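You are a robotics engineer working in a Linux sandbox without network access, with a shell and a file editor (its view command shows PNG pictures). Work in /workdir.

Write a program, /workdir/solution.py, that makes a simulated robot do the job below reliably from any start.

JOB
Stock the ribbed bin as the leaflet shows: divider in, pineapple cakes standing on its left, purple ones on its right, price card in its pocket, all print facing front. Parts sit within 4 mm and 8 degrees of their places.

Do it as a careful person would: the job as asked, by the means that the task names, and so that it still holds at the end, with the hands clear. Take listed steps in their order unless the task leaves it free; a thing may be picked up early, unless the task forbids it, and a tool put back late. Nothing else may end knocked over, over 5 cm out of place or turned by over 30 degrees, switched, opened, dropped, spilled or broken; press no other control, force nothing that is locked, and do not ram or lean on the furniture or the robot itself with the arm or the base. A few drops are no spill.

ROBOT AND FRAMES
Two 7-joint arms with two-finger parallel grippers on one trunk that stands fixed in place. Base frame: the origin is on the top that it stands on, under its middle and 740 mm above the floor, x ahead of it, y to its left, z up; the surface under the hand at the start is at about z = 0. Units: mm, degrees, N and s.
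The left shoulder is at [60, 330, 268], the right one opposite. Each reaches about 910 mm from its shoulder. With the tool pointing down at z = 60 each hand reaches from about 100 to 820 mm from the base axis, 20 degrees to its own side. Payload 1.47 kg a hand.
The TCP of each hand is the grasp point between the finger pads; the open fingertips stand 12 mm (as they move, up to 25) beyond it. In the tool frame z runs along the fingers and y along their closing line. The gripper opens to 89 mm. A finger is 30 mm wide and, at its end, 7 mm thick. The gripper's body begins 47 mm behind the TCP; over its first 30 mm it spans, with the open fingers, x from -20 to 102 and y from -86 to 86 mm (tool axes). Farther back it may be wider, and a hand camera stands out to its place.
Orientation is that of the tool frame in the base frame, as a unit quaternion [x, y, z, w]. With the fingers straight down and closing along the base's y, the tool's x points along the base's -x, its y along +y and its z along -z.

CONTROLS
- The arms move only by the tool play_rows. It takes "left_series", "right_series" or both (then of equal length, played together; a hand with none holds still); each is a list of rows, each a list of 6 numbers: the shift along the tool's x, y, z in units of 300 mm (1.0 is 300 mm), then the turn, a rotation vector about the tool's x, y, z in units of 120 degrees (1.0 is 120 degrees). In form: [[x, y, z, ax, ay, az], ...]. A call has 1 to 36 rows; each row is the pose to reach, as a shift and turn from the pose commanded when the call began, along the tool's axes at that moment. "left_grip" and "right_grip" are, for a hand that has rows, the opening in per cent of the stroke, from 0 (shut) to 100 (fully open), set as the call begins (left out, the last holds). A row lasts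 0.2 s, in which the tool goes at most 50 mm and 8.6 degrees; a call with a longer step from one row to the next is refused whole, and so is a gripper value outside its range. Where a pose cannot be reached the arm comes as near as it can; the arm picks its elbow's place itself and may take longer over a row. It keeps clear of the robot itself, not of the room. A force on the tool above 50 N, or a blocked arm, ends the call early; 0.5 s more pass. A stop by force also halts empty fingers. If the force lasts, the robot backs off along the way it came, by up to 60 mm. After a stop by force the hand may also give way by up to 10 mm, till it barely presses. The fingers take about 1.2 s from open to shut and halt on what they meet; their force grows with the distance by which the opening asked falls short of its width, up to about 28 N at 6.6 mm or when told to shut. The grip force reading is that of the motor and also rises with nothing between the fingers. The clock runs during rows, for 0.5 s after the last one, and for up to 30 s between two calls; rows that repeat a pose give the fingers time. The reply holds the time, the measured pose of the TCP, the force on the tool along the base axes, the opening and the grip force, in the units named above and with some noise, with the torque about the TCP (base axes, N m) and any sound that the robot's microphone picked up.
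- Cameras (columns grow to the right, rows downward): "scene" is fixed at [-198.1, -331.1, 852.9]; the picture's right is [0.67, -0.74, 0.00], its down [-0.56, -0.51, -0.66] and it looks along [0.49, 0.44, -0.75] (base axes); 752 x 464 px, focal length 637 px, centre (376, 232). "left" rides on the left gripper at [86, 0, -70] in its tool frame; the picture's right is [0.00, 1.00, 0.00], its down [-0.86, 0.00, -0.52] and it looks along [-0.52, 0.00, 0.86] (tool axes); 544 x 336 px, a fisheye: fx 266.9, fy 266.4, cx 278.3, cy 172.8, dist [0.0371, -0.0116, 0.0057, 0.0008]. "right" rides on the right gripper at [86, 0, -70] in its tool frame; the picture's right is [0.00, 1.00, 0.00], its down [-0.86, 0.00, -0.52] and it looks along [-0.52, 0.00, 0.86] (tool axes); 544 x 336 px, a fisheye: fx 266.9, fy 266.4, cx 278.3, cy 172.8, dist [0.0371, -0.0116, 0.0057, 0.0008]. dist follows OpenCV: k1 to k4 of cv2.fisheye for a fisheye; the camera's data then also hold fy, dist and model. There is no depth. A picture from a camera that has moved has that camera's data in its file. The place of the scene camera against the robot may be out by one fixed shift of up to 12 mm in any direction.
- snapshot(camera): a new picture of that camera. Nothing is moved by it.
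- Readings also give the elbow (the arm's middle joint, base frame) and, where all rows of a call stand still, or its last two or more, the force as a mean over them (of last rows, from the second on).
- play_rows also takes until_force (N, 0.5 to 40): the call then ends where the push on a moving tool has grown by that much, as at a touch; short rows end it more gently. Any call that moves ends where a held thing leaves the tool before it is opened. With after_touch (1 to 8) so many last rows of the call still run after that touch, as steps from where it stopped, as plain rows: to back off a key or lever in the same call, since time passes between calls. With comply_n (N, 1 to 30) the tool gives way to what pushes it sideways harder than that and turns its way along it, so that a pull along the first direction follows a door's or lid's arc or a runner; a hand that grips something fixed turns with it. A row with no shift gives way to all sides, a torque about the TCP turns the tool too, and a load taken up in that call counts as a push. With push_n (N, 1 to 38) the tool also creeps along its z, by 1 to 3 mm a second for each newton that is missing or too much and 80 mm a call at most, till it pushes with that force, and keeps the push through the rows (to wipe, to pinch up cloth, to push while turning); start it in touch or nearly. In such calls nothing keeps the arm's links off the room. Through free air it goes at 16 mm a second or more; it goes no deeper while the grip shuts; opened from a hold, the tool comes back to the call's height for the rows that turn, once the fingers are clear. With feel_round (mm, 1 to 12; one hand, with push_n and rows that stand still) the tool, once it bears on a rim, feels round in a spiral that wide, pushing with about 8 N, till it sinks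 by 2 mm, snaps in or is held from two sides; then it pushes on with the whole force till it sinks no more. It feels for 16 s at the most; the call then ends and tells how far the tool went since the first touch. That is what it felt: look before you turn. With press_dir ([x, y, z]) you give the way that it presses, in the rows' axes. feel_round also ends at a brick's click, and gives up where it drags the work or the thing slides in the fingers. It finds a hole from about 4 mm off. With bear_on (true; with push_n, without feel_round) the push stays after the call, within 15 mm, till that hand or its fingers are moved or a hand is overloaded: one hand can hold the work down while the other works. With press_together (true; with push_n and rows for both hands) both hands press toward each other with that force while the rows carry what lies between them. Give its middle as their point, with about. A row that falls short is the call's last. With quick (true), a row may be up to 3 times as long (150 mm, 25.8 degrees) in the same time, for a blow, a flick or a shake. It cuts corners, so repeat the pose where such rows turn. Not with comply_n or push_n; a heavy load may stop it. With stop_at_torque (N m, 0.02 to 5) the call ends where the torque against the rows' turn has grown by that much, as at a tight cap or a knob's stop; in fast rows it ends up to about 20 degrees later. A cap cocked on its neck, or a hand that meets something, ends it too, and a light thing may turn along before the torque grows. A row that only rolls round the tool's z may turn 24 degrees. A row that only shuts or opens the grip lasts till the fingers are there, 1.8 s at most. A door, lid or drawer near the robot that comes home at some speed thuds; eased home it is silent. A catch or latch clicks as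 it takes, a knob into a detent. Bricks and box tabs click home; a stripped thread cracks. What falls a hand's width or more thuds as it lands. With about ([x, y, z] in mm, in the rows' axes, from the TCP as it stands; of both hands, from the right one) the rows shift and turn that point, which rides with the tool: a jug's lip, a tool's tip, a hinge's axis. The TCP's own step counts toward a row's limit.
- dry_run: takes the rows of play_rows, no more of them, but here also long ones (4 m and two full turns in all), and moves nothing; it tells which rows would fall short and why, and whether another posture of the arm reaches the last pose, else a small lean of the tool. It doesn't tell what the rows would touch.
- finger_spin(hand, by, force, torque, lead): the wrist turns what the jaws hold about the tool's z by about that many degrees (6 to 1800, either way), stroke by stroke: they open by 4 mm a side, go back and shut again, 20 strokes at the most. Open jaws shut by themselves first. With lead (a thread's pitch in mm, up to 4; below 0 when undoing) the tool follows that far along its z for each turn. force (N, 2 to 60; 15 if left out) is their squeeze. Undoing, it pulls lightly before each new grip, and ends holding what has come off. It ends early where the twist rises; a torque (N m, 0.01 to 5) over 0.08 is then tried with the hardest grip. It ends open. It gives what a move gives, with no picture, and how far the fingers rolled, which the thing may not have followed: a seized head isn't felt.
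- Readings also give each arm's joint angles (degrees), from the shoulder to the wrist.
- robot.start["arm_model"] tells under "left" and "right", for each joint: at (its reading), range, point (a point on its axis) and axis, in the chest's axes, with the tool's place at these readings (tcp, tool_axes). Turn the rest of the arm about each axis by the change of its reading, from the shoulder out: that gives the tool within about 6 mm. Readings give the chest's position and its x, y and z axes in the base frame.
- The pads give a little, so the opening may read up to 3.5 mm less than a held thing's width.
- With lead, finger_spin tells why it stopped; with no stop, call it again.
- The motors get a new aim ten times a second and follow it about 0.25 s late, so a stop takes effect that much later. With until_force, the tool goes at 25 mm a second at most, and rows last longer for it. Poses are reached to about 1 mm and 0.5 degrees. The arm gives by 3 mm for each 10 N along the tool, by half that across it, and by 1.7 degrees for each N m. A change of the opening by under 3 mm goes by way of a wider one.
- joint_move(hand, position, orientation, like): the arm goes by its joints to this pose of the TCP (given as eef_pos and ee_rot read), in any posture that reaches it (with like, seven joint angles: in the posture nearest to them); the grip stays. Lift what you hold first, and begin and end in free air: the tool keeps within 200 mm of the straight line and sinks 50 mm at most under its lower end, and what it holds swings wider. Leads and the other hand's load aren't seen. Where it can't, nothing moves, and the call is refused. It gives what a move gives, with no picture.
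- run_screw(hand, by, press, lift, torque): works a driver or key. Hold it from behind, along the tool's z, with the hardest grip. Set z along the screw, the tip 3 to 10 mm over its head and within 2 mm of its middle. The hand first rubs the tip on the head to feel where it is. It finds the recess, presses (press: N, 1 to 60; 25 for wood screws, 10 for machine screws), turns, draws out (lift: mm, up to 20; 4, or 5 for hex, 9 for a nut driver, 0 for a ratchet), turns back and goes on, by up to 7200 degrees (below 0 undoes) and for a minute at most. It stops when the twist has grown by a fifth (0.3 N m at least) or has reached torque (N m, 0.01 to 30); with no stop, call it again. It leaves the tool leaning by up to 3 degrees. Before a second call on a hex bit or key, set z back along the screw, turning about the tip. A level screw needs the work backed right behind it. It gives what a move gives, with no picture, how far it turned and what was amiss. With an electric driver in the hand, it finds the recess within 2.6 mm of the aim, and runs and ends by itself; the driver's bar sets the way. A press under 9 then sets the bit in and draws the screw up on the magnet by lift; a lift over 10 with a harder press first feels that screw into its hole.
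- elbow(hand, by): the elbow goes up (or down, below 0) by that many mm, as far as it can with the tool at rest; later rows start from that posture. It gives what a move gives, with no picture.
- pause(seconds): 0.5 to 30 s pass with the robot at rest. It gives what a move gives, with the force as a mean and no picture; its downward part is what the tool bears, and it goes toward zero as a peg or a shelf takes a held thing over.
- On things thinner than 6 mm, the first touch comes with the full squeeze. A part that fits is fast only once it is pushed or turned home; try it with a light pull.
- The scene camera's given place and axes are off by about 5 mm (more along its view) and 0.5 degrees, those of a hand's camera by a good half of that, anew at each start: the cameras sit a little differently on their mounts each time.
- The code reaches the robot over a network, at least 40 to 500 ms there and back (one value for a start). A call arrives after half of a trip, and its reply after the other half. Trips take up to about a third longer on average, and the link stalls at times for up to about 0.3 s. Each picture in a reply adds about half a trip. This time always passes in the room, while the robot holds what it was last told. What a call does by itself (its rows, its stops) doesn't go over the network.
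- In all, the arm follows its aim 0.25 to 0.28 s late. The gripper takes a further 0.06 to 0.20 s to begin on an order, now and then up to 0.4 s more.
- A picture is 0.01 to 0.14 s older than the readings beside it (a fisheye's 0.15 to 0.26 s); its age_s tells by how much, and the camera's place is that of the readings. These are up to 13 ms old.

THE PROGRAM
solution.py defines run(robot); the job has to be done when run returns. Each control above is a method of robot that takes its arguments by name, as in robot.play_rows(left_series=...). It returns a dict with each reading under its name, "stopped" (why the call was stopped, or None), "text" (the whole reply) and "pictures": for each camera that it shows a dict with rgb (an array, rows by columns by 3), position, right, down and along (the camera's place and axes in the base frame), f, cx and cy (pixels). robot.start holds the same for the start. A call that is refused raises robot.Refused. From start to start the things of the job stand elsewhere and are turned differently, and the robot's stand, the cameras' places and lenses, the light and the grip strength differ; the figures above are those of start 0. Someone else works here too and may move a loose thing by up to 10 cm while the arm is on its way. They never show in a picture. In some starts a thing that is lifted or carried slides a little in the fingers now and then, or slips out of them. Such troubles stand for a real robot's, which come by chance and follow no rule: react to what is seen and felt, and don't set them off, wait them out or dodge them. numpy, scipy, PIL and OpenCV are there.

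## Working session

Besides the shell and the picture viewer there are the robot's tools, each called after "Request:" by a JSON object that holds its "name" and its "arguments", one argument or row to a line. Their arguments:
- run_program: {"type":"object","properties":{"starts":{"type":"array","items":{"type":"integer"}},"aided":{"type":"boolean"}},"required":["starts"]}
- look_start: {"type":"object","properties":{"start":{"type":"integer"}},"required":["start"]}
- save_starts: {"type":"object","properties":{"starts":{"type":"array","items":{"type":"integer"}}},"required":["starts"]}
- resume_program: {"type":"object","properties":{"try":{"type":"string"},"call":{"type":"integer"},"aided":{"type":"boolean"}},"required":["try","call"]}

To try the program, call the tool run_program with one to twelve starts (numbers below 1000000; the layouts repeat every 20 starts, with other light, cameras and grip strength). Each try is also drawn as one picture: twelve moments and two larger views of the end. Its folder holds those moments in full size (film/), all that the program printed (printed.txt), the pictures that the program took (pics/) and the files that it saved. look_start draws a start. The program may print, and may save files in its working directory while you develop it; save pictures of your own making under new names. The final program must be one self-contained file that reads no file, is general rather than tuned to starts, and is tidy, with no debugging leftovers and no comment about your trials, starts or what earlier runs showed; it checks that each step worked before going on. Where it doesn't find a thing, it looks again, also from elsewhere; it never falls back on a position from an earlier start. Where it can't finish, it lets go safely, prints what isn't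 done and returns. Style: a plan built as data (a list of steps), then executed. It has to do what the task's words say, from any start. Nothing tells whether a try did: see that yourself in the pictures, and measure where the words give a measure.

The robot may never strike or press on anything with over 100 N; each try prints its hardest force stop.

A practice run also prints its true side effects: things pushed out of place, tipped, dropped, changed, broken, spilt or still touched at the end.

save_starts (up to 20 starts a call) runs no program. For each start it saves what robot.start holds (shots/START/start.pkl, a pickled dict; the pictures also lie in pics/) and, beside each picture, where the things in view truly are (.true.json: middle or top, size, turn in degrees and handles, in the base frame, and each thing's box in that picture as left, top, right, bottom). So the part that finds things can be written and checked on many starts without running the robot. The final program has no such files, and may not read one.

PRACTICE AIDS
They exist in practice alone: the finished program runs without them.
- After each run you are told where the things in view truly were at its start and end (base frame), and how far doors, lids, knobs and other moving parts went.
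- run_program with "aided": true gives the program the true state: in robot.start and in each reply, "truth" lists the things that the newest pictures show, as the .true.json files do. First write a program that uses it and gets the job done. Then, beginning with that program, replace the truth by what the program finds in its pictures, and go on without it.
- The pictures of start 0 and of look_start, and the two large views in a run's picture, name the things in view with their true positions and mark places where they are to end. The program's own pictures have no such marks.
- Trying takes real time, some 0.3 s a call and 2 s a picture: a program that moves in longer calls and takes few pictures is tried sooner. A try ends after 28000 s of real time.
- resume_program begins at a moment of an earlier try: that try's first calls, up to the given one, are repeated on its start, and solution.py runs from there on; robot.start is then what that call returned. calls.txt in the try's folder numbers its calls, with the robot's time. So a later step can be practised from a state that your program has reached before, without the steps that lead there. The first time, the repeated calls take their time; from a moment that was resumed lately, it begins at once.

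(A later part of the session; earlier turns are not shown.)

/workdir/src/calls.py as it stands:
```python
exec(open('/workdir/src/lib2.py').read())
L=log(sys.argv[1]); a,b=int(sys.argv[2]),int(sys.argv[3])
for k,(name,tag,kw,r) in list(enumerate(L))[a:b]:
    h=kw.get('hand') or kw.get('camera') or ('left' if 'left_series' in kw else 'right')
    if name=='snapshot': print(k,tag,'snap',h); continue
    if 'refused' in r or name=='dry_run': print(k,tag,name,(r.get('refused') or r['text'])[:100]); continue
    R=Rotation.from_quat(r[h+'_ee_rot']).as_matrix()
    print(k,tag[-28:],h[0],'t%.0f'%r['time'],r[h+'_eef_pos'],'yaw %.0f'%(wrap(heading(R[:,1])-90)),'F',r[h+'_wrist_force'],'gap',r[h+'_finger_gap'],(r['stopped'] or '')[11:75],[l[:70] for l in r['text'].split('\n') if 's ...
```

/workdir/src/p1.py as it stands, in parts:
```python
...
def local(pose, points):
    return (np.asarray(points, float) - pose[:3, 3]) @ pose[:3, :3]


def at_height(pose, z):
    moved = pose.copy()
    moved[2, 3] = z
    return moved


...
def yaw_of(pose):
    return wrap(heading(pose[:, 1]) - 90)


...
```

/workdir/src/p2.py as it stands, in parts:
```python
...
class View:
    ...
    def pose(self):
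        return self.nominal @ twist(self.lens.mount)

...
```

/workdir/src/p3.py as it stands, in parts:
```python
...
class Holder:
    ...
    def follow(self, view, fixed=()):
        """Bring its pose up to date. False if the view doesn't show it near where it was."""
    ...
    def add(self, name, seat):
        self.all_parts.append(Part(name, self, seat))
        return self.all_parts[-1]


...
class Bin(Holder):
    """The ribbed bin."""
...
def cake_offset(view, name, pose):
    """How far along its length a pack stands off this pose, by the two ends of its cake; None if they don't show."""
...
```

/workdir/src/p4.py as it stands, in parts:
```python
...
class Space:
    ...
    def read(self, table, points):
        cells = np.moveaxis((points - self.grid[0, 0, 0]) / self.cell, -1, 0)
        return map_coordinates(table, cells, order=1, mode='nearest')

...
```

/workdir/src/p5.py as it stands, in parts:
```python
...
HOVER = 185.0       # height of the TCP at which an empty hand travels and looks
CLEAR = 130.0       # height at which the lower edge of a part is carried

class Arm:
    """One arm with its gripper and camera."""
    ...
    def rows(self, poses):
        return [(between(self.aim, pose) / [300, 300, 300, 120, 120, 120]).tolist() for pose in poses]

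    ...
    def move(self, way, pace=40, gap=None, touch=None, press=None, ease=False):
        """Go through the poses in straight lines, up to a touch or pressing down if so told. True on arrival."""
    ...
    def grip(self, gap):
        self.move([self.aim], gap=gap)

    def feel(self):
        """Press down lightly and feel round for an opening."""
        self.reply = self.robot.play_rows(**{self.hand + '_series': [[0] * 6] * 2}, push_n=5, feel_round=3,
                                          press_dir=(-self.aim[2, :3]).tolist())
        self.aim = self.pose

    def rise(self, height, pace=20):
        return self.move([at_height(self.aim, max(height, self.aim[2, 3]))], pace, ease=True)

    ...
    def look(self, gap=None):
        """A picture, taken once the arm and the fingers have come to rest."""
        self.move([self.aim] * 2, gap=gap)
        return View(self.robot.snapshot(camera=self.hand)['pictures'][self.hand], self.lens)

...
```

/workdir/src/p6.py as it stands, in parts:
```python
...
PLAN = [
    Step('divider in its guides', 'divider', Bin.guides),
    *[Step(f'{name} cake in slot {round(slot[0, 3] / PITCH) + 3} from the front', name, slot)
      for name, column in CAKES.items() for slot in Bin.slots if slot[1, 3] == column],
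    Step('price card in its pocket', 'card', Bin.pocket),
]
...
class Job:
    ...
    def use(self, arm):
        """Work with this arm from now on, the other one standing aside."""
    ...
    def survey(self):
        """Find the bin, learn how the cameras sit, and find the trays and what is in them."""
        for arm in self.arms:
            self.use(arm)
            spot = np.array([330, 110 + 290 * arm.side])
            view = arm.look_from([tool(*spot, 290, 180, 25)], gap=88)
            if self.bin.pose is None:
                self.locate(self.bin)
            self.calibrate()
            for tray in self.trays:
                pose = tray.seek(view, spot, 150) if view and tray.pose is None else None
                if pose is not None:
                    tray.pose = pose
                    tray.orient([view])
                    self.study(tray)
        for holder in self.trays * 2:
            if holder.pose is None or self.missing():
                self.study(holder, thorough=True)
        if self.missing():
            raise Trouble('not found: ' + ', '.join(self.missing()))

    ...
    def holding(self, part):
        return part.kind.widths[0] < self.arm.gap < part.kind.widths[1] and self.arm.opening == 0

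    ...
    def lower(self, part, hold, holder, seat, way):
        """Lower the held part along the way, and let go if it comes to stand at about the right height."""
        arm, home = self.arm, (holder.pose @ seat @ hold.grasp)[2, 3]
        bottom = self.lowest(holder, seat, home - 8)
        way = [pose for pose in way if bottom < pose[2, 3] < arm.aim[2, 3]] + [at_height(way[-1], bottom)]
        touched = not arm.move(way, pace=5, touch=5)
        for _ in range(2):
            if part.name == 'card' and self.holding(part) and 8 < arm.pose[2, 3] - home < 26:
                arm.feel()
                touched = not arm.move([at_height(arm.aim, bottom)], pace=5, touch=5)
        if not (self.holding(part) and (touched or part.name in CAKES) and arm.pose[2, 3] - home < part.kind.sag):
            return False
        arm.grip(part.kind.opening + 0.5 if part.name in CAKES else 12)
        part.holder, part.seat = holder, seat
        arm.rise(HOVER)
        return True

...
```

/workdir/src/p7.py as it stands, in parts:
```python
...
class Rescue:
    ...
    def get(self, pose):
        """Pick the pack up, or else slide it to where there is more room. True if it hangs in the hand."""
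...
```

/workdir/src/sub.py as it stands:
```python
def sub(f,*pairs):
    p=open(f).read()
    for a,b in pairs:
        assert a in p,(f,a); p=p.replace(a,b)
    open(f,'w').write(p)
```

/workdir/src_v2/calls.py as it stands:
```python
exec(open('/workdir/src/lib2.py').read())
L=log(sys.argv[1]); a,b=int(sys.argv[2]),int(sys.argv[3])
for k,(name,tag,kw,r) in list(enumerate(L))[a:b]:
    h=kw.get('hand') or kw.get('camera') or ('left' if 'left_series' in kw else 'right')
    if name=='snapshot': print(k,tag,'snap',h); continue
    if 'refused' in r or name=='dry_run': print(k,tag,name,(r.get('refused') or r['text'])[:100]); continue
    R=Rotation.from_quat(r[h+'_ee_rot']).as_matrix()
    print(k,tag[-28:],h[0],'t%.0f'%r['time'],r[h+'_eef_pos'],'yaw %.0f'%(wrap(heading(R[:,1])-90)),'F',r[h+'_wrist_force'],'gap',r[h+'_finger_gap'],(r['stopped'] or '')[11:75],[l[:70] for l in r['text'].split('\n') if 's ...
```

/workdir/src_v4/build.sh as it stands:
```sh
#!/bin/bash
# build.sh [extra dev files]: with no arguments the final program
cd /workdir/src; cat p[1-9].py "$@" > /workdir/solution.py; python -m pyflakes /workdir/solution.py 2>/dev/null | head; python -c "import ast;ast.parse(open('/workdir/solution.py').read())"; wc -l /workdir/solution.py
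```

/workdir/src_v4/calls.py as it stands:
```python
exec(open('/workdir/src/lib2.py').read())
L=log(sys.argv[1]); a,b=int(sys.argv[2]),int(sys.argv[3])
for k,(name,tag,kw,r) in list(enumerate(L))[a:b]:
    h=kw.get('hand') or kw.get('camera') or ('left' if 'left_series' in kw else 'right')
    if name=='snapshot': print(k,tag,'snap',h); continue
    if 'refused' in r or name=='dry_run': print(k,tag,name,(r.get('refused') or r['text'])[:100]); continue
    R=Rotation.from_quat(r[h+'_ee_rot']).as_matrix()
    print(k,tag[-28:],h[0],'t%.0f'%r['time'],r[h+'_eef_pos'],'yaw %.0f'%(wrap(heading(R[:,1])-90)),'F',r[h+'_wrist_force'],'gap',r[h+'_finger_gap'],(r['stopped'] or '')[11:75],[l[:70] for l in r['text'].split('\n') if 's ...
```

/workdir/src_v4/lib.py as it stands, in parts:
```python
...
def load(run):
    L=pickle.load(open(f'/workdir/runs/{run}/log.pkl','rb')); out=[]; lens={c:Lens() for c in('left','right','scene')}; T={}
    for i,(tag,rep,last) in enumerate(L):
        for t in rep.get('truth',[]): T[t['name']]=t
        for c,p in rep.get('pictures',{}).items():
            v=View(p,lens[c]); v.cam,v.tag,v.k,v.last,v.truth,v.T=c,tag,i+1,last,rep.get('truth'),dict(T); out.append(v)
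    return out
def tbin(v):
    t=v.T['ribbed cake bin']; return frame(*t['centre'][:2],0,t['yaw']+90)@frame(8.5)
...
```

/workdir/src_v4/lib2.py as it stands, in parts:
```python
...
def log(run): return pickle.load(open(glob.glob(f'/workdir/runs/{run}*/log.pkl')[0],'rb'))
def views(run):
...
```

```bash
cd /workdir/src; cat > /tmp/a.py <<'E'
exec(open('/workdir/src/lib2.py').read())
V=views('032_start700')
# truth offsets through time for each pack in the bin
for v in V:
    if not v.truth or not any('ribbed' in t['name'] for t in v.truth): continue
    B=tbin(v); out=[]
    for st in PLAN[1:-1]:
        c=[t for t in v.truth if st.name in t['name']]
        if not c: out.append('   .   '); continue
        o=min((local(B@st.seat,t['centre']) for t in c),key=np.linalg.norm); out.append('%4.1f,%4.1f'%tuple(o[:2]) if np.linalg.norm(o)<15 else '    -    ')
    if v.k>60: print(v.k,v.tag[-22:].ljust(22),np.round(B[:2,3],1),round(yaw_of(B),1),'|'.join(out))
print([t for t in v.truth if 'ribbed' in t['name']]); print([t for t in v.truth if 'purple' in t['name']][0])
E
python /tmp/a.py
```

```text
62 w.study.look_from.look [272.4 109.7] -9.0     -    |    -    |    -    |    -    |    -    |    -    |    -    |    -    |    -    |    -    
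65 w.study.look_from.look [272.4 109.7] -9.0     -    |    -    |    -    |    -    |    -    |    -    |    -    |    -    |    -    |    -    
71 hover.look             [272.4 109.7] -9.0     -    |    -    |    -    |    -    |    -    |    -    |    -    |    -    |    -    |    -    
83 place.bring.look       [272.4 109.7] -9.0     -    |    -    |    -    |    -    |    -    |    -    |    -    |    -    |    -    |    -    
89 look                   [272.4 109.7] -9.0 -1.0, 1.6|    -    |    -    |    -    |    -    |    -    |    -    |    -    |    -    |    -    
92 hover.look             [272.4 109.7] -9.0 -1.0, 1.6|    -    |    -    |    -    |    -    |    -    |    -    |    -    |    -    |    -    
104 place.bring.look       [272.4 109.7] -9.0 -1.0, 1.6|    -    |    -    |    -    |    -    |    -    |    -    |    -    |    -    |    -    
110 look                   [272.4 109.7] -9.0  0.9, 1.9| 0.6, 1.0|    -    |    -    |    -    |    -    |    -    |    -    |    -    |    -    
115 hover.look             [272.4 109.7] -9.0  0.9, 1.9| 0.6, 1.0|    -    |    -    |    -    |    -    |    -    |    -    |    -    |    -    
124 place.bring.look       [272.4 109.7] -9.0  0.9, 1.9| 0.6, 1.0|    -    |    -    |    -    |    -    |    -    |    -    |    -    |    -    
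130 look                   [272.4 109.7] -9.0  0.9, 1.9| 1.5, 1.1|-1.0, 0.9|    -    |    -    |    -    |    -    |    -    |    -    |    -    
133 hover.look             [272.4 109.7] -9.0  0.9, 1.9| 1.5, 1.1|-1.0, 0.9|    -    |    -    |    -    |    -    |    -    |    -    |    -    
142 place.bring.look       [272.4 109.7] -9.0  0.9, 1.9| 1.5, 1.1|-1.0, 0.9|    -    |    -    |    -    |    -    |    -    |    -    |    -    
148 look                   [272.4 109.7] -9.0  0.9, 1.9| 1.5, 1.1| 1.1, 0.2|-0.2,-0.9|    -    |    -    |    -    |    -    |    -    |    -    
151 hover.look             [272.4 109.7] -9.0  0.9, 1.9| 1.5, 1.1| 1.1, 0.2|-0.2,-0.9|    -    |    -    |    -    |    -    |    -    |    -    
160 place.bring.look       [272.4 109.7] -9.0  0.9, 1.9| 1.5, 1.1| 1.1, 0.2|-0.2,-0.9|    -    |    -    |    -    |    -    |    -    |    -    
166 look                   [272.4 109.7] -9.0  0.9, 1.9| 0.6, 1.0| 1.1, 0.2| 0.7,-0.8| 0.9, 1.4|    -    |    -    |    -    |    -    |    -    
169 hover.look             [272.4 109.7] -9.0  0.9, 1.9| 0.6, 1.0| 1.1, 0.2| 0.7,-0.8| 0.9, 1.4|    -    |    -    |    -    |    -    |    -    
178 place.bring.look       [272.4 109.7] -9.0  0.9, 1.9| 0.6, 1.0| 1.1, 0.2| 0.7,-0.8| 0.9, 1.4|    -    |    -    |    -    |    -    |    -    
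184 look                   [273.4 108.7] -9.0 -0.2, 2.8| 0.6, 1.0|-0.0, 1.0| 0.7,-0.8|-1.3, 2.1|-1.2, 2.3|    -    |    -    |    -    |    -    
189 hover.look             [273.4 108.7] -9.0 -0.2, 2.8| 0.6, 1.0|-0.0, 1.0| 0.7,-0.8|-1.3, 2.1|-1.2, 2.3|    -    |    -    |    -    |    -    
198 place.bring.look       [273.4 108.7] -9.0 -0.2, 2.8| 0.6, 1.0|-0.0, 1.0| 0.7,-0.8|-1.3, 2.1|-1.2, 2.3|    -    |    -    |    -    |    -    
204 look                   [273.4 108.7] -9.0 -0.2, 2.8| 0.6, 1.0|-0.0, 1.0| 0.7,-0.8|-1.3, 2.1| 0.7, 2.6| 1.3, 1.8|    -    |    -    |    -    
207 hover.look             [273.4 108.7] -9.0 -0.2, 2.8| 0.6, 1.0|-0.0, 1.0| 0.7,-0.8|-1.3, 2.1| 0.7, 2.6| 1.3, 1.8|    -    |    -    |    -    
216 place.bring.look       [273.4 108.7] -9.0 -0.2, 2.8| 0.6, 1.0|-0.0, 1.0| 0.7,-0.8|-1.3, 2.1| 0.7, 2.6| 1.3, 1.8|    -    |    -    |    -    
222 look                   [273.4 108.7] -9.0 -0.2, 2.8| 0.6, 1.0|-0.0, 1.0| 0.7,-0.8|-1.3, 2.1| 0.7, 2.6| 1.3, 1.8| 0.8, 1.8|    -    |    -    
227 hover.look             [273.4 108.7] -9.0 -0.2, 2.8| 0.6, 1.0|-0.0, 1.0| 0.7,-0.8|-1.3, 2.1| 0.7, 2.6| 1.3, 1.8| 0.8, 1.8|    -    |    -    
238 look                   [273.4 108.7] -9.0 -0.2, 2.8| 0.6, 1.0|-0.0, 1.0| 0.7,-0.8|-1.3, 2.1| 0.7, 2.6| 1.3, 1.8| 0.1,-0.3|    -    |    -    
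243 hover.look             [273.4 108.7] -9.0 -0.2, 2.8| 0.6, 1.0|-0.0, 1.0| 0.7,-0.8|-1.3, 2.1| 0.7, 2.6| 1.3, 1.8| 0.1,-0.3|    -    |    -    
252 place.bring.look       [273.4 108.7] -9.0 -0.2, 2.8| 0.6, 1.0|-0.0, 1.0| 0.7,-0.8|-1.3, 2.1| 0.7, 2.6| 1.3, 1.8| 0.1,-0.3|    -    |    -    
258 look                   [273.4 108.7] -9.0 -0.2, 2.8| 0.6, 1.0|-0.0, 1.0| 0.7,-0.8|-0.3, 2.2| 0.7, 2.6| 1.3, 1.8| 1.2,-1.2|-0.8, 1.7|    -    
263 hover.look             [273.4 108.7] -9.0 -0.2, 2.8| 0.6, 1.0|-0.0, 1.0| 0.7,-0.8|-0.3, 2.2| 0.7, 2.6| 1.3, 1.8| 1.2,-1.2|-0.8, 1.7|    -    
272 place.bring.look       [273.4 108.7] -9.0 -0.2, 2.8| 0.6, 1.0|-0.0, 1.0| 0.7,-0.8|-0.3, 2.2| 0.7, 2.6| 1.3, 1.8| 1.2,-1.2|-0.8, 1.7|    -    
278 look                   [273.4 108.7] -9.0 -0.2, 2.8| 0.6, 1.0|-0.0, 1.0| 0.7,-0.8|-0.3, 2.2| 0.7, 2.6| 1.3, 1.8| 1.2,-1.2| 1.4, 1.0| 1.0, 0.1
283 hover.look             [273.4 108.7] -9.0 -0.2, 2.8| 0.6, 1.0|-0.0, 1.0| 0.7,-0.8|-0.3, 2.2| 0.7, 2.6| 1.3, 1.8| 1.2,-1.2| 1.4, 1.0| 1.0, 0.1
292 place.bring.look       [273.4 108.7] -9.0 -0.2, 2.8| 0.6, 1.0|-0.0, 1.0| 0.7,-0.8|-0.3, 2.2| 0.7, 2.6| 1.3, 1.8| 1.2,-1.2| 1.4, 1.0| 1.0, 0.1
301 w.study.look_from.look [274.4 109.7] -9.0  1.3,-0.0| 0.9,-1.0| 1.3,-0.8| 0.9,-1.8|-0.3, 2.2| 1.7, 2.7| 1.2, 2.8| 0.9, 0.8| 1.1, 3.0|-1.2, 0.7
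304 w.study.look_from.look [274.4 109.7] -9.0  1.3,-0.0| 0.9,-1.0| 1.3,-0.8| 0.9,-1.8|-0.3, 2.2| 1.7, 2.7| 1.2, 2.8| 0.9, 0.8| 1.1, 3.0|-1.2, 0.7
[{'name': 'ribbed cake bin', 'centre': [266.0, 111.0, 53.0], 'size': [220.0, 271.0, 105.0], 'yaw': -99.0, 'tilt': 0, 'foot_top_z': [0.0, 105.0]}]
{'name': 'purple yam cake pack', 'centre': [355.0, 45.0, 41.0], 'size': [96.0, 74.0, 30.0], 'yaw': -99.0, 'tilt': 86, 'foot_top_z': [3.0, 79.0]}
```

```bash
cd /workdir/src; cat > /tmp/a.py <<'E'
exec(open('/workdir/src/lib2.py').read())
for s in range(700,710):
    V=views('032_start%d'%s); rows=[]
    for v in V:
        if not v.truth or not any('ribbed' in t['name'] for t in v.truth): continue
        B=tbin(v); out=[]
        for st in PLAN[1:-1]:
            c=[t for t in v.truth if st.name in t['name']]
            o=min((local(B@st.seat,t['centre']) for t in c),key=np.linalg.norm) if c else np.full(3,99); out.append('%4.1f'%o[1] if np.linalg.norm(o)<15 else '  - ')
        rows.append((v.k,v.tag[-18:].ljust(18),np.round(B[:2,3],1),round(yaw_of(B),1),' '.join(out)))
    print(s); [print('  ',*r) for r in rows[-4:] if 1]
E
python /tmp/a.py; python calls.py 032_start700 284 309
```

```text
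700
   283 hover.look         [273.4 108.7] -9.0  2.8  1.0  1.0 -0.8  2.2  2.6  1.8 -1.2  1.0  0.1
   292 place.bring.look   [273.4 108.7] -9.0  2.8  1.0  1.0 -0.8  2.2  2.6  1.8 -1.2  1.0  0.1
   301 udy.look_from.look [274.4 109.7] -9.0 -0.0 -1.0 -0.8 -1.8  2.2  2.7  2.8  0.8  3.0  0.7
   304 udy.look_from.look [274.4 109.7] -9.0 -0.0 -1.0 -0.8 -1.8  2.2  2.7  2.8  0.8  3.0  0.7
701
   273 hover.look         [368.5 126.3] -5.0 -0.3 -0.1  1.0 -0.7 -0.8  0.3  1.5  0.6 -0.2 -0.1
   282 place.bring.look   [368.5 126.3] -5.0 -0.3 -0.1  1.0 -0.7 -0.8  0.3  1.5  0.6 -0.2 -0.1
   291 udy.look_from.look [370.5 126.3] -5.0 -0.3 -0.1 -1.0 -1.8 -0.9  1.3  2.5  1.4 -0.2  0.8
   294 udy.look_from.look [370.5 126.3] -5.0 -0.3 -0.1 -1.0 -1.8 -0.9  1.3  2.5  1.4 -0.2  0.8
702
   331 hover.look         [371.5   5.9] 6.0 -0.9 -1.3 -1.7  0.9 -0.6  0.5 -0.9 -1.4 -0.8 -1.0
   340 place.bring.look   [371.5   5.9] 6.0 -0.9 -1.3 -1.7  0.9 -0.6  0.5 -0.9 -1.4 -0.8 -1.0
   347 udy.look_from.look [371.5   5.9] 6.0 -0.9 -1.3 -1.7  0.9 -0.6  0.5 -0.9 -1.4 -0.8 -1.0
   350 udy.look_from.look [371.5   5.9] 6.0 -0.9 -1.3 -1.7  0.9 -0.6  0.5 -0.9 -1.4 -0.8 -1.0
703
   262 hover.look         [331.5 118.4] -4.0 -0.2 -0.2 -0.2 -0.3 -0.4 -0.4  0.6  1.5  0.5 -0.7
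   271 place.bring.look   [331.5 118.4] -4.0 -0.2 -0.2 -0.2 -0.3 -0.4 -0.4  0.6  1.5  0.5 -0.7
   278 udy.look_from.look [331.5 118.4] -4.0 -0.1 -0.2 -0.2 -0.2 -0.4 -0.4  0.6  1.5  0.5 -0.6
   281 udy.look_from.look [331.5 118.4] -4.0 -0.1 -0.2 -0.2 -0.2 -0.4 -0.4  0.6  1.5  0.5 -0.6
704
   268 hover.look         [364.4 135.7] -9.0 -1.3 -1.0 -0.8  0.4  0.4 -1.5  0.6 -0.3  0.9  0.6
   277 place.bring.look   [364.4 135.7] -9.0 -1.3 -1.0 -0.8  0.4  0.4 -1.5  0.6 -0.3  0.9  0.6
   284 udy.look_from.look [364.4 135.7] -9.0 -1.3 -1.0 -0.8  0.4  0.4 -1.5  0.6 -0.3  0.9  0.6
   287 udy.look_from.look [364.4 135.7] -9.0 -1.3 -1.0 -0.8  0.4  0.4 -1.5  0.6 -0.3  0.9  0.6
705
   316 hover.look         [296.3 150.4] -11.0 -0.2  0.4 -0.1  1.5 -1.0  1.7 -0.6  2.0 -0.3  0.1
   325 place.bring.look   [296.3 150.4] -11.0 -0.2  0.4 -0.1  1.5 -1.0  1.7 -0.6  2.0 -0.3  0.1
   334 udy.look_from.look [296.3 150.4] -11.0 -0.4  0.2 -0.1  1.5 -1.2  1.7 -0.6  1.0 -0.3  0.1
   337 udy.look_from.look [296.3 150.4] -11.0 -0.4  0.2 -0.1  1.5 -1.2  1.7 -0.6  1.0 -0.3  0.1
706
   271 hover.look         [360.4 152.2] 8.0 -1.0  0.0 -0.8 -0.8 -2.3 -2.2  0.9 -2.0 -1.8 -0.6
   280 place.bring.look   [360.4 152.2] 8.0 -1.0  0.0 -0.8 -0.8 -2.3 -2.2  0.9 -2.0 -1.8 -0.6
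   287 udy.look_from.look [360.4 151.2] 8.0 -1.0  1.1  0.2 -0.8 -1.3 -1.2  0.9 -1.0 -1.8  0.4
   290 udy.look_from.look [360.4 151.2] 8.0 -1.0  1.1  0.2 -0.8 -1.3 -1.2  0.9 -1.0 -1.8  0.4
707
   296 hover.look         [344.4 112.7] -9.0  0.9  1.1  0.2  1.4 -0.8  0.8 -1.2 -0.0  0.0 -1.2
   305 place.bring.look   [344.4 112.7] -9.0  0.9  1.1  0.2  1.4 -0.8  0.8 -1.2 -0.0  0.0 -1.2
   312 udy.look_from.look [344.4 112.7] -9.0  0.9  1.1  0.2  1.4 -0.8  0.8 -1.2 -0.0  0.0 -1.2
   315 udy.look_from.look [344.4 112.7] -9.0  0.9  1.1  0.2  1.4 -0.8  0.8 -1.2 -0.0  0.0 -1.2
708
   301 hover.look         [347.5 163.3] -5.0 -2.3 -0.1 -1.0 -0.8 -0.7 -0.7 -0.6 -1.4 -0.3  0.9
   310 place.bring.look   [347.5 163.3] -5.0 -2.3 -0.1 -1.0 -0.8 -0.7 -0.7 -0.6 -1.4 -0.3  0.9
   317 udy.look_from.look [347.5 163.3] -5.0 -2.3 -0.1 -1.0 -0.8 -0.7 -0.7 -0.6 -1.4 -0.3  0.9
   320 udy.look_from.look [347.5 163.3] -5.0 -2.3 -0.1 -1.0 -0.8 -0.7 -0.7 -0.6 -1.4 -0.3  0.9
709
   276 hover.look         [307.3 184.9] 13.0  0.6 -1.6 -0.7 -1.8  0.6 -0.5 -1.5 -1.4 -0.7 -0.6
   285 place.bring.look   [307.3 184.9] 13.0  0.6 -1.6 -0.7 -1.8  0.6 -0.5 -1.5 -1.4 -0.7 -0.6
   292 udy.look_from.look [307.3 184.9] 13.0  0.6 -1.6 -0.7 -1.8  0.6 -0.5 -1.5 -1.4 -0.7 -0.6
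   295 udy.look_from.look [307.3 184.9] 13.0  0.6 -1.6 -0.7 -1.8  0.6 -0.5 -1.5 -1.4 -0.7 -0.6
284 pick.can_reach dry_run every row is in reach
285 pick.can_reach dry_run every row is in reach
286 pick.move r t454 [262.8, -243.9, 104.6] yaw -0 F [-0.3, 0.0, 0.6] gap 18.1  
287 pick.move r t457 [263.1, -246.0, 64.2] yaw -0 F [0.0, 0.5, -0.6] gap 18.1  
288 pick.grip.move r t458 [263.1, -246.0, 64.2] yaw -0 F [-0.6, 0.4, 0.5] gap 1.6  
289 place.bring.rise.move r t461 [263.1, -244.9, 184.6] yaw -0 F [-0.2, 0.0, 0.5] gap 1.6  
290 place.bring.travel r t468 [131.9, 109.6, 185.2] yaw 82 F [0.1, 0.8, -0.5] gap 1.6  
291 place.bring.look.move r t469 [132.2, 109.5, 185.2] yaw 82 F [-0.1, 0.4, -0.1] gap 1.6  
292 place.bring.look snap right
293 place.move r t471 [132.9, 108.3, 177.0] yaw 82 F [-0.2, 0.0, 0.0] gap 1.6  
294 place.lower.move r t474 [132.3, 108.7, 107.9] yaw 82 F [-0.4, 0.8, -0.5] gap 1.6 row 16 (right hand): the force on the tool changed by as much as 
295 place.lower.feel r t493 [133.9, 110.1, 92.1] yaw 81 F [-4.9, 2.0, 4.6] gap 1.6  
296 place.lower.move r t494 [134.1, 110.0, 92.0] yaw 81 F [-1.5, -0.5, 1.8] gap 1.6 row 2 (right hand): the force on the tool changed by as much as  
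297 place.lower.grip.move r t496 [134.1, 110.0, 92.0] yaw 81 F [0.6, -0.3, 0.1] gap 11.9  
298 place.lower.rise.move r t498 [133.6, 109.9, 185.2] yaw 81 F [0.1, -0.3, 0.2] gap 11.9  
299 eview.study.look_from.travel r t502 [208.3, 118.7, 200.3] yaw -99 F [-0.3, -0.5, 0.5] gap 11.9  
300 ew.study.look_from.look.move r t505 [208.2, 118.7, 200.1] yaw -99 F [-0.7, -0.3, -0.4] gap 88.4  
301 review.study.look_from.look snap right
302 eview.study.look_from.travel r t507 [338.4, 100.1, 200.1] yaw -99 F [0.0, 0.5, 0.6] gap 88.4  
303 ew.study.look_from.look.move r t509 [339.4, 99.3, 200.0] yaw -99 F [0.0, 0.1, -0.2] gap 88.4  
304 review.study.look_from.look snap right
305 review.recount.rise.move r t511 [339.3, 99.4, 200.0] yaw -99 F [0.6, 0.0, 0.2] gap 88.4  
306 withdraw.rise.move r t512 [339.3, 99.4, 200.0] yaw -99 F [-0.1, 0.1, 0.4] gap 88.4  
307 withdraw.travel r t514 [369.4, -450.4, 269.7] yaw 160 F [-0.2, 0.1, 0.3] gap 88.4  
308 withdraw.rise.move l t516 [309.8, 560.2, 269.6] yaw -140 F [0.2, 0.2, 0.3] gap 33.8  
```

```bash
cd /workdir/src; cat > /tmp/a.py <<'E'
exec(open('/workdir/src/lib2.py').read())
for d in sorted(glob.glob('/workdir/runs/03[012]*/log.pkl')):
    L=pickle.load(open(d,'rb'))
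    for k,(name,tag,kw,r) in enumerate(L):
        if 'feel_round' in kw:
            h='left' if 'left_series' in kw else 'right'; p=L[k-1][-1]
            print(d.split('/')[-2],k,h,p[h+'_eef_pos'],'->',r[h+'_eef_pos'],'dt %.1f'%(r['time']-p['time']),r[h+'_wrist_force'])
            print('      ',[l for l in r['text'].split('\n')[15:] if not l.startswith(('chest','stops so'))])
E
python /tmp/a.py; cat card.py
```

```text
031_start649 141 right [175.6, 123.6, 113.9] -> [173.5, 130.1, 91.7] dt 9.9 [-0.5, -0.7, 0.2]
       ['right_finger_gap: 1.7', 'right_gripper_force: 23.8', 'right_joint angles: [67.7, 12.3, 8.5, 126.3, -2.7, 41.7, 155.2]', 'right_elbow: [96.7, -229.2, 543.7]', "right joints allow a turn about the tool's z of: [20.0, -360.0]", 'the right tool went since the first touch: [-2.2, 6.7, -21.9]', 'stopped in row 2 (right hand): it sank and bears again, or is held from two sides; the commanded pose is now the measured one']
031_start651 102 right [108.7, -19.9, 115.5] -> [108.0, -16.2, 93.7] dt 5.6 [0.1, 0.3, 0.7]
       ['right_finger_gap: 1.6', 'right_gripper_force: 23.4', 'right_joint angles: [78.5, -15.8, 2.8, 158.1, 2.0, 37.8, -24.3]', 'right_elbow: [52.5, -359.8, 561.5]', "right joints allow a turn about the tool's z of: [240.0, -160.0]", 'the right tool went since the first touch: [-0.1, 3.2, -21.9]', 'head pan, tilt: [1.5, 65.9]', 'stopped in row 2 (right hand): it sank and bears again, or is held from two sides; the commanded pose is now the measured one']
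031_start653 142 right [234.0, -81.5, 114.6] -> [234.7, -74.3, 93.0] dt 10.5 [-0.4, -0.8, 1.3]
       ['right_finger_gap: 1.8', 'right_gripper_force: 24.2', 'right_joint angles: [55.3, -17.3, 0.2, 159.7, 0.5, 37.5, -39.2]', 'right_elbow: [38.4, -362.2, 562.0]', "right joints allow a turn about the tool's z of: [260.0, -180.0]", 'the right tool went since the first touch: [0.4, 6.6, -21.8]', 'stopped in row 2 (right hand): it sank and bears again, or is held from two sides; the commanded pose is now the measured one']
031_start655 143 left [151.1, 190.8, 118.7] -> [153.0, 193.3, 97.5] dt 11.0 [-1.0, 1.0, 0.5]
       ['right_finger_gap: 88.8', 'right_gripper_force: 0.0', 'right_joint angles: [-20.0, -28.2, -0.9, 136.5, -0.3, 71.7, -0.7]', 'right_elbow: [-25.3, -299.0, 551.8]', "left joints allow a turn about the tool's z of: [360.0, -50.0]", 'the left tool went since the first touch: [1.3, 2.6, -21.0]', 'stopped in row 2 (left hand): it sank and bears again, or is held from two sides; the commanded pose is now the measured one']
031_start657 147 right [371.6, -145.4, 90.5] -> [372.6, -146.1, 89.2] dt 17.3 [-0.6, 0.3, 6.1]
       ['right_finger_gap: 1.7', 'right_gripper_force: 24.0', 'right_joint angles: [31.5, -11.9, -0.2, 160.2, -25.0, 20.0, 54.9]', 'right_elbow: [53.3, -335.6, 566.7]', "right joints allow a turn about the tool's z of: [180.0, -260.0]", 'the right tool went since the first touch: [-0.2, -1.5, -0.7]']
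031_start657 149 right [372.8, -145.6, 88.2] -> [371.3, -146.0, 84.8] dt 17.5 [-1.5, -0.5, 6.6]
       ['right_finger_gap: 1.7', 'right_gripper_force: 24.7', 'right_joint angles: [28.8, -11.5, 1.9, 161.5, -27.6, 16.9, 56.8]', 'right_elbow: [52.4, -332.3, 563.7]', "right joints allow a turn about the tool's z of: [180.0, -260.0]", 'the right tool went since the first touch: [-2.3, -0.5, -0.9]']
031_start658 142 right [448.3, 219.8, 114.3] -> [450.2, 216.7, 93.2] dt 11.9 [-0.1, 0.1, 1.3]
       ['right_finger_gap: 1.8', 'right_gripper_force: 24.1', 'right_joint angles: [58.3, 50.0, -5.2, 65.2, 2.0, 66.2, 126.2]', 'right_elbow: [200.8, -112.9, 416.8]', "right joints allow a turn about the tool's z of: [60.0, -320.0]", 'the right tool went since the first touch: [1.6, -3.5, -21.0]', 'stopped in row 2 (right hand): it sank and bears again, or is held from two sides; the commanded pose is now the measured one']
032_start700 295 right [132.3, 108.7, 107.9] -> [133.9, 110.1, 92.1] dt 19.0 [-4.9, 2.0, 4.6]
       ['right_finger_gap: 1.6', 'right_gripper_force: 23.9', 'right_joint angles: [-29.3, -23.9, 108.3, 130.8, 32.5, 46.2, 155.5]', 'right_elbow: [-33.0, -220.5, 530.3]', "right joints allow a turn about the tool's z of: [30.0, -350.0]", 'the right tool went since the first touch: [1.4, 1.4, 0.0]']
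032_start701 285 right [227.6, 116.1, 108.0] -> [229.6, 114.6, 92.5] dt 18.7 [-1.7, 3.3, 5.0]
       ['right_finger_gap: 1.4', 'right_gripper_force: 23.7', 'right_joint angles: [56.7, 12.3, 12.5, 126.4, -3.6, 41.1, -13.0]', 'right_elbow: [113.9, -229.6, 541.7]', "right joints allow a turn about the tool's z of: [190.0, -200.0]", 'the right tool went since the first touch: [1.6, -2.0, 0.1]']
032_start705 328 left [155.9, 155.8, 110.5] -> [156.3, 155.7, 100.2] dt 2.9 [0.6, 0.1, 0.9]
       ['right_finger_gap: 33.9', 'right_gripper_force: 0.0', 'right_joint angles: [-20.2, -28.3, -0.8, 136.6, -0.4, 71.8, -0.7]', 'right_elbow: [-24.3, -298.0, 549.6]', "left joints allow a turn about the tool's z of: [190.0, -170.0]", 'the left tool went since the first touch: [0.1, -0.2, -8.4]', 'stopped in row 2 (left hand): it sank and bears again, or is held from two sides; the commanded pose is now the measured one']


# ================================================================ development only: only the divider and the card, each several times
_plan = PLAN[:]
PLAN[:] = [_plan[0], _plan[-1]]
_n = Counter()
_place0 = Job.place
def _place(job, part, hold, holder, seat):
    arm = job.arm; _n[part.name] += 1; n = _n[part.name]
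    rng = np.random.default_rng([n, int(abs(arm.robot.start['right_wrist_force'][0]) * 100), int(arm.robot.start['right_eef_pos'][0])])
    if holder is job.bin and part.name == 'divider' and n == 1:
        d = rng.choice([-1, 1]) * rng.uniform(6, 14); hold.grasp[1, 3] += d; print('    FAKE SLIDE', part.name, round(d, 1))
    if holder is job.bin and part.name == 'card':
        if n == 1:
            arm.rise(arm.aim[2, 3] + 100); arm.move([arm.aim] * 4, gap=7); arm.grip(0); print('    DROP', part.name)
        elif n == 2:
            d = rng.choice([-1, 1]) * rng.uniform(2, 9); hold.grasp[1, 3] += d; e = rng.uniform(-2, 2); hold.grasp[0, 3] += e; print('    FAKE SLIDE', part.name, round(d, 1), round(e, 1))
    return _place0(job, part, hold, holder, seat)
Job.place = _place
```

```bash
cd /workdir/src; cat > /tmp/a.py <<'E'
exec(open('/workdir/src/lib2.py').read())
for s in range(700,710):
    V=views('032_start%d'%s)[-2:]; parts=[]; b=Bin(parts); b.pose=tbin(V[-1])
    for st in PLAN: b.add(st.name,st.seat)
    for v in V: b.follow(v)
    B=tbin(V[-1]); T=V[-1].T
    print(s, 'eye',[np.round(local(b.pose,v.eye)).tolist() for v in V])
    tr=[]
    for st in PLAN[1:-1]:
        c=[t for v in V for t in v.truth if st.name in t['name']]
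        tr.append(min((local(b.pose@st.seat,t['centre']) for t in c),key=np.linalg.norm)[1])
    print('   true',' '.join('%5.1f'%t for t in tr))
    for v in V:
        o=[cake_offset(v,st.name,b.pose@st.seat) for st in PLAN[1:-1]]
        print('   err ',' '.join('  -  ' if a is None else '%5.1f'%(a-t) for a,t in zip(o,tr)))
E
python /tmp/a.py
```

```text
700 eye [[-68.0, 82.0, 271.0], [66.0, 83.0, 271.0]]
   true  -0.6  -1.6  -1.4  -2.3   1.6   2.2   2.2   0.3   2.4   0.2
   err   14.6  14.6  29.6   0.1  -1.4   1.1   1.1   2.2  -0.4   2.1
   err    7.6   8.1  -0.1   0.1   0.9   0.8   0.3   2.0   0.3   2.1
701 eye [[-67.0, 89.0, 272.0], [65.0, 89.0, 271.0]]
   true  -0.3  -0.1  -1.0  -1.8  -0.9   1.3   2.5   1.4  -0.2   0.8
   err   10.8  10.1  10.5  11.1   8.4  -6.1  -6.7  -6.9  -5.0  -6.0
   err   10.5   6.9  -2.5  -2.2  -1.6  -6.3  -7.0  -6.4  -4.8  -5.5
702 eye [[-68.0, 87.0, 269.0], [63.0, 86.0, 269.0]]
   true  -1.4  -1.8  -2.1   0.7  -0.7  -0.1  -1.4  -1.7  -1.0  -1.1
   err   14.7  15.1  13.8   1.6   8.7   1.9   2.1   2.5   2.0   2.1
   err    7.7  -1.2   0.1   0.1   0.9   1.1   2.4   2.5   2.0   1.6
703 eye [[-67.0, 89.0, 274.0], [64.0, 90.0, 274.0]]
   true   0.3   0.0  -0.2  -0.4  -0.9   0.1   0.9   1.6   0.3  -1.0
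   err   13.9  13.2  13.2   1.2   7.4   0.7   0.9  -0.3   0.2   1.5
   err    7.7  -0.8   0.2   0.2   0.1   0.9   0.1  -0.6   0.5   1.5
704 eye [[-65.0, 86.0, 273.0], [67.0, 86.0, 274.0]]
   true  -0.1   0.2   0.3   1.4   1.3  -0.2   1.8   0.8   1.9   1.5
   err   14.3  14.1  30.0   6.4   7.4   3.0   1.4   2.7   0.9   1.3
   err    7.1  -1.9  -0.5  -1.1  -1.3   2.2   0.2   1.0   0.1   0.0
705 eye [[-65.0, -89.0, 271.0], [66.0, -89.0, 272.0]]
   true  -0.7   0.0  -0.2   1.5  -1.0   1.4  -0.8   0.9  -0.3   0.3
   err    0.5  -1.3  -0.3  -1.0   0.8   0.9   0.6 -36.4   1.3   1.2
   err   -0.3  -0.5  -0.8  -2.3  -0.2   1.4   1.3   1.3   1.1   0.7
706 eye [[-68.0, 84.0, 270.0], [64.0, 84.0, 269.0]]
   true  -0.5   2.0   1.4   0.7   0.5  -0.6   1.8   0.2  -0.3   2.2
   err   13.5  12.7  28.6  11.5  -1.3   2.1   0.2   1.6   1.8  -0.7
   err   12.2  -1.0  -1.4  -1.0  -1.3   2.4  -0.1   1.3   1.6  -0.7
707 eye [[-65.0, 82.0, 268.0], [68.0, 82.0, 268.0]]
   true   1.6   1.5   0.4   1.3  -1.0   1.4  -0.8   0.2  -0.0  -1.5
   err   13.7  31.5  12.6   5.7  -0.5   0.6   2.3   1.3   1.3   2.7
   err    5.7  -2.3  -0.1   0.4   1.0   0.9   2.8   1.8   2.0   3.0
708 eye [[-68.0, 84.0, 268.0], [64.0, 84.0, 268.0]]
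   true  -0.7   1.2   0.1  -0.0  -0.1   0.8   0.7  -0.4   0.5   1.4
   err   14.5  14.6  29.9  25.5  -0.9   2.0   1.5   2.4   1.5   0.3
   err   12.0  -1.9  -0.1  -0.5  -0.9   1.0   0.8   1.9   0.7   0.1
709 eye [[-68.0, 83.0, 269.0], [63.0, 83.0, 269.0]]
   true   0.3  -1.7  -0.7  -1.5   1.0  -0.8  -1.7  -1.3  -0.5  -0.2
   err   14.4  14.5  14.7  13.5  13.3   3.1   3.9   3.6   3.2   2.9
   err   11.7   1.0   0.7   0.3   0.3   2.6   3.4   3.3   2.7   2.2
```

```bash
cd /workdir/src; cp -r /workdir/src /workdir/src_v5; cat > /tmp/e.py <<'E'
exec(open('/workdir/src/sub.py').read())
sub('p5.py',
('''CLEAR = 130.0 ''','''HEADROOM = 290.0    # height of the TCP up to which the wrist stays well under the shelf on the wall
CLEAR = 130.0 '''),
('''    def feel(self):
        """Press down lightly and feel round for an opening."""
        self.reply = self.robot.play_rows(**{self.hand + '_series': [[0] * 6] * 2}, push_n=5, feel_round=3,
                                          press_dir=(-self.aim[2, :3]).tolist())
        self.aim = self.pose
''','''    def press(self, feel):
        """Press down lightly for a moment, or feel round for an opening."""
        options = {self.hand + '_series': [[0] * 6] * (2 if feel else 10)} | ({'feel_round': 3} if feel else {})
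        self.reply = self.robot.play_rows(push_n=6, press_dir=(-self.aim[2, :3]).tolist(), **options)
        self.aim = self.pose
'''))
sub('p6.py',
('''        for arm in self.arms:
            self.use(arm)
            spot = np.array([330, 110 + 290 * arm.side])
''','''        for arm in self.arms:
            arm.move([at_height(arm.aim, min(arm.aim[2, 3], HEADROOM))], pace=25, ease=True)
        for arm in self.arms:
            self.use(arm)
            spot = np.array([330, 110 + 290 * arm.side])
'''),
('''        for _ in range(2):
            if part.name == 'card' and self.holding(part) and 8 < arm.pose[2, 3] - home < 26:
                arm.feel()
''','''        for feel in (False, True, True):
            if part.name == 'card' and self.holding(part) and 8 < arm.pose[2, 3] - home < 26:
                arm.press(feel)
'''))
E
python /tmp/e.py
cat > pushtest.py <<'E'


def run(robot):
    arm = Arm(robot, 'right'); arm.opening = 0
    def show(t): print(t, arm.reply['time'], arm.reply['right_eef_pos'], arm.force, arm.gap, arm.reply.get('stopped'))
    show('start'); arm.press(False); show('press'); print(arm.reply['text'][-300:])
    arm.move([at_height(arm.aim, 85)], pace=5, touch=5); show('touch')
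    arm.grip(12); arm.rise(HOVER); arm.look(88); show('end')
E
./build.sh pushtest.py; sed -n 292,297p /workdir/runs/032_start700/calls.txt
```

```text
1621 /workdir/solution.py
292 469.0 s snapshot
293 470.6 s play_rows
294 474.4 s play_rows
295 493.4 s play_rows
296 494.5 s play_rows
297 496.1 s play_rows
```

Request:
{"name": "resume_program", "arguments": {
  "try": "032_start700",
  "call": 294
}}

```text
start 700: the program ran to its end; ended at 484 s after 6 calls; force stops 0; side effects: none; picture: runs/034_start700/film.png
truly, at the start (base frame, mm): ribbed cake bin middle [261.0, 111.0, 53.0], turned -99.0 degrees; bin divider middle [285.0, 426.0, 52.0], turned -90.0 degrees; sleeved price card middle [285.0, -245.0, 37.0], turned -180.0 degrees; purple yam cake pack middle [197.0, 325.0, 45.0], turned -90.0 degrees; pineapple cake pack middle [241.0, 325.0, 45.0], turned -90.0 degrees; pineapple cake pack middle [285.0, 325.0, 45.0], turned 90.0 degrees; purple yam cake pack middle [329.0, 325.0, 45.0], turned -90.0 degrees; pineapple cake pack middle [373.0, 325.0, 45.0], turned -90.0 degrees; purple yam cake pack middle [197.0, -145.0, 45.0], turned 90.0 degrees; pineapple cake pack middle [241.0, -145.0, 45.0], turned -90.0 degrees; purple yam cake pack middle [285.0, -145.0, 45.0], turned -90.0 degrees; pineapple cake pack middle [329.0, -145.0, 45.0], turned -90.0 degrees; purple yam cake pack middle [373.0, -145.0, 45.0], turned -90.0 degrees; cake display leaflet middle [526.0, 90.0, 133.0], turned -90.0 degrees; brown cake tray middle [285.0, 360.0, 23.0], turned -90.0 degrees; blue cake tray middle [285.0, -180.0, 23.0], turned -90.0 degrees
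truly, at the end (base frame, mm): ribbed cake bin middle [265.0, 110.0, 53.0], turned -99.0 degrees; bin divider middle [269.0, 110.0, 48.0], turned -99.0 degrees; sleeved price card middle [135.0, 130.0, 65.0], turned -98.0 degrees; purple yam cake pack middle [353.0, 44.0, 41.0], turned -99.0 degrees; pineapple cake pack middle [282.0, 163.0, 41.0], turned -99.0 degrees; pineapple cake pack middle [195.0, 178.0, 41.0], turned -99.0 degrees; purple yam cake pack middle [179.0, 69.0, 41.0], turned -99.0 degrees; pineapple cake pack middle [239.0, 169.0, 41.0], turned -99.0 degrees; purple yam cake pack middle [223.0, 64.0, 41.0], turned -99.0 degrees; pineapple cake pack middle [369.0, 151.0, 41.0], turned -99.0 degrees; purple yam cake pack middle [310.0, 50.0, 41.0], turned -99.0 degrees; pineapple cake pack middle [326.0, 156.0, 41.0], turned -99.0 degrees; purple yam cake pack middle [266.0, 54.0, 41.0], turned -99.0 degrees; brown cake tray middle [285.0, 360.0, 23.0], turned -90.0 degrees; blue cake tray middle [285.0, -180.0, 23.0], turned -90.0 degrees; cake display leaflet middle [526.0, 90.0, 133.0], turned -90.0 degrees
start 474.4 [132.1, 108.9, 108.0] [-0.3  0.1  0. ] 1.6 stopped in row 16 (right hand): the force on the tool changed by as much as was asked; the commanded pose now lies on the row's line, as far along as the tool got
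press 477.2 [132.7, 108.8, 92.0] [-2.  -0.2  6.1] 1.6 None
gap: 1.6
right_gripper_force: 23.8
right_joint angles: [-30.7, -21.6, 110.1, 131.2, 29.5, 45.1, 157.4]
right_elbow: [-22.7, -224.4, 534.9]
right joints allow a turn about the tool's z of: [30.0, -350.0]
chest position: [0.0, 0.0, 267.9]
chest axes: [[1.0, 0.0, 0.0], [0.0, 1.0, 0.0], [0.0, 0.0, 1.0]]
touch 478.3 [132.5, 108.7, 92.0] [-1.3 -0.1  0.5] 1.6 stopped in row 2 (right hand): the force on the tool changed by as much as was asked; the commanded pose now lies on the row's line, as far along as the tool got
end 484.0 [131.3, 107.7, 184.9] [ 0.3  0.  -0.8] 88.2 None
```

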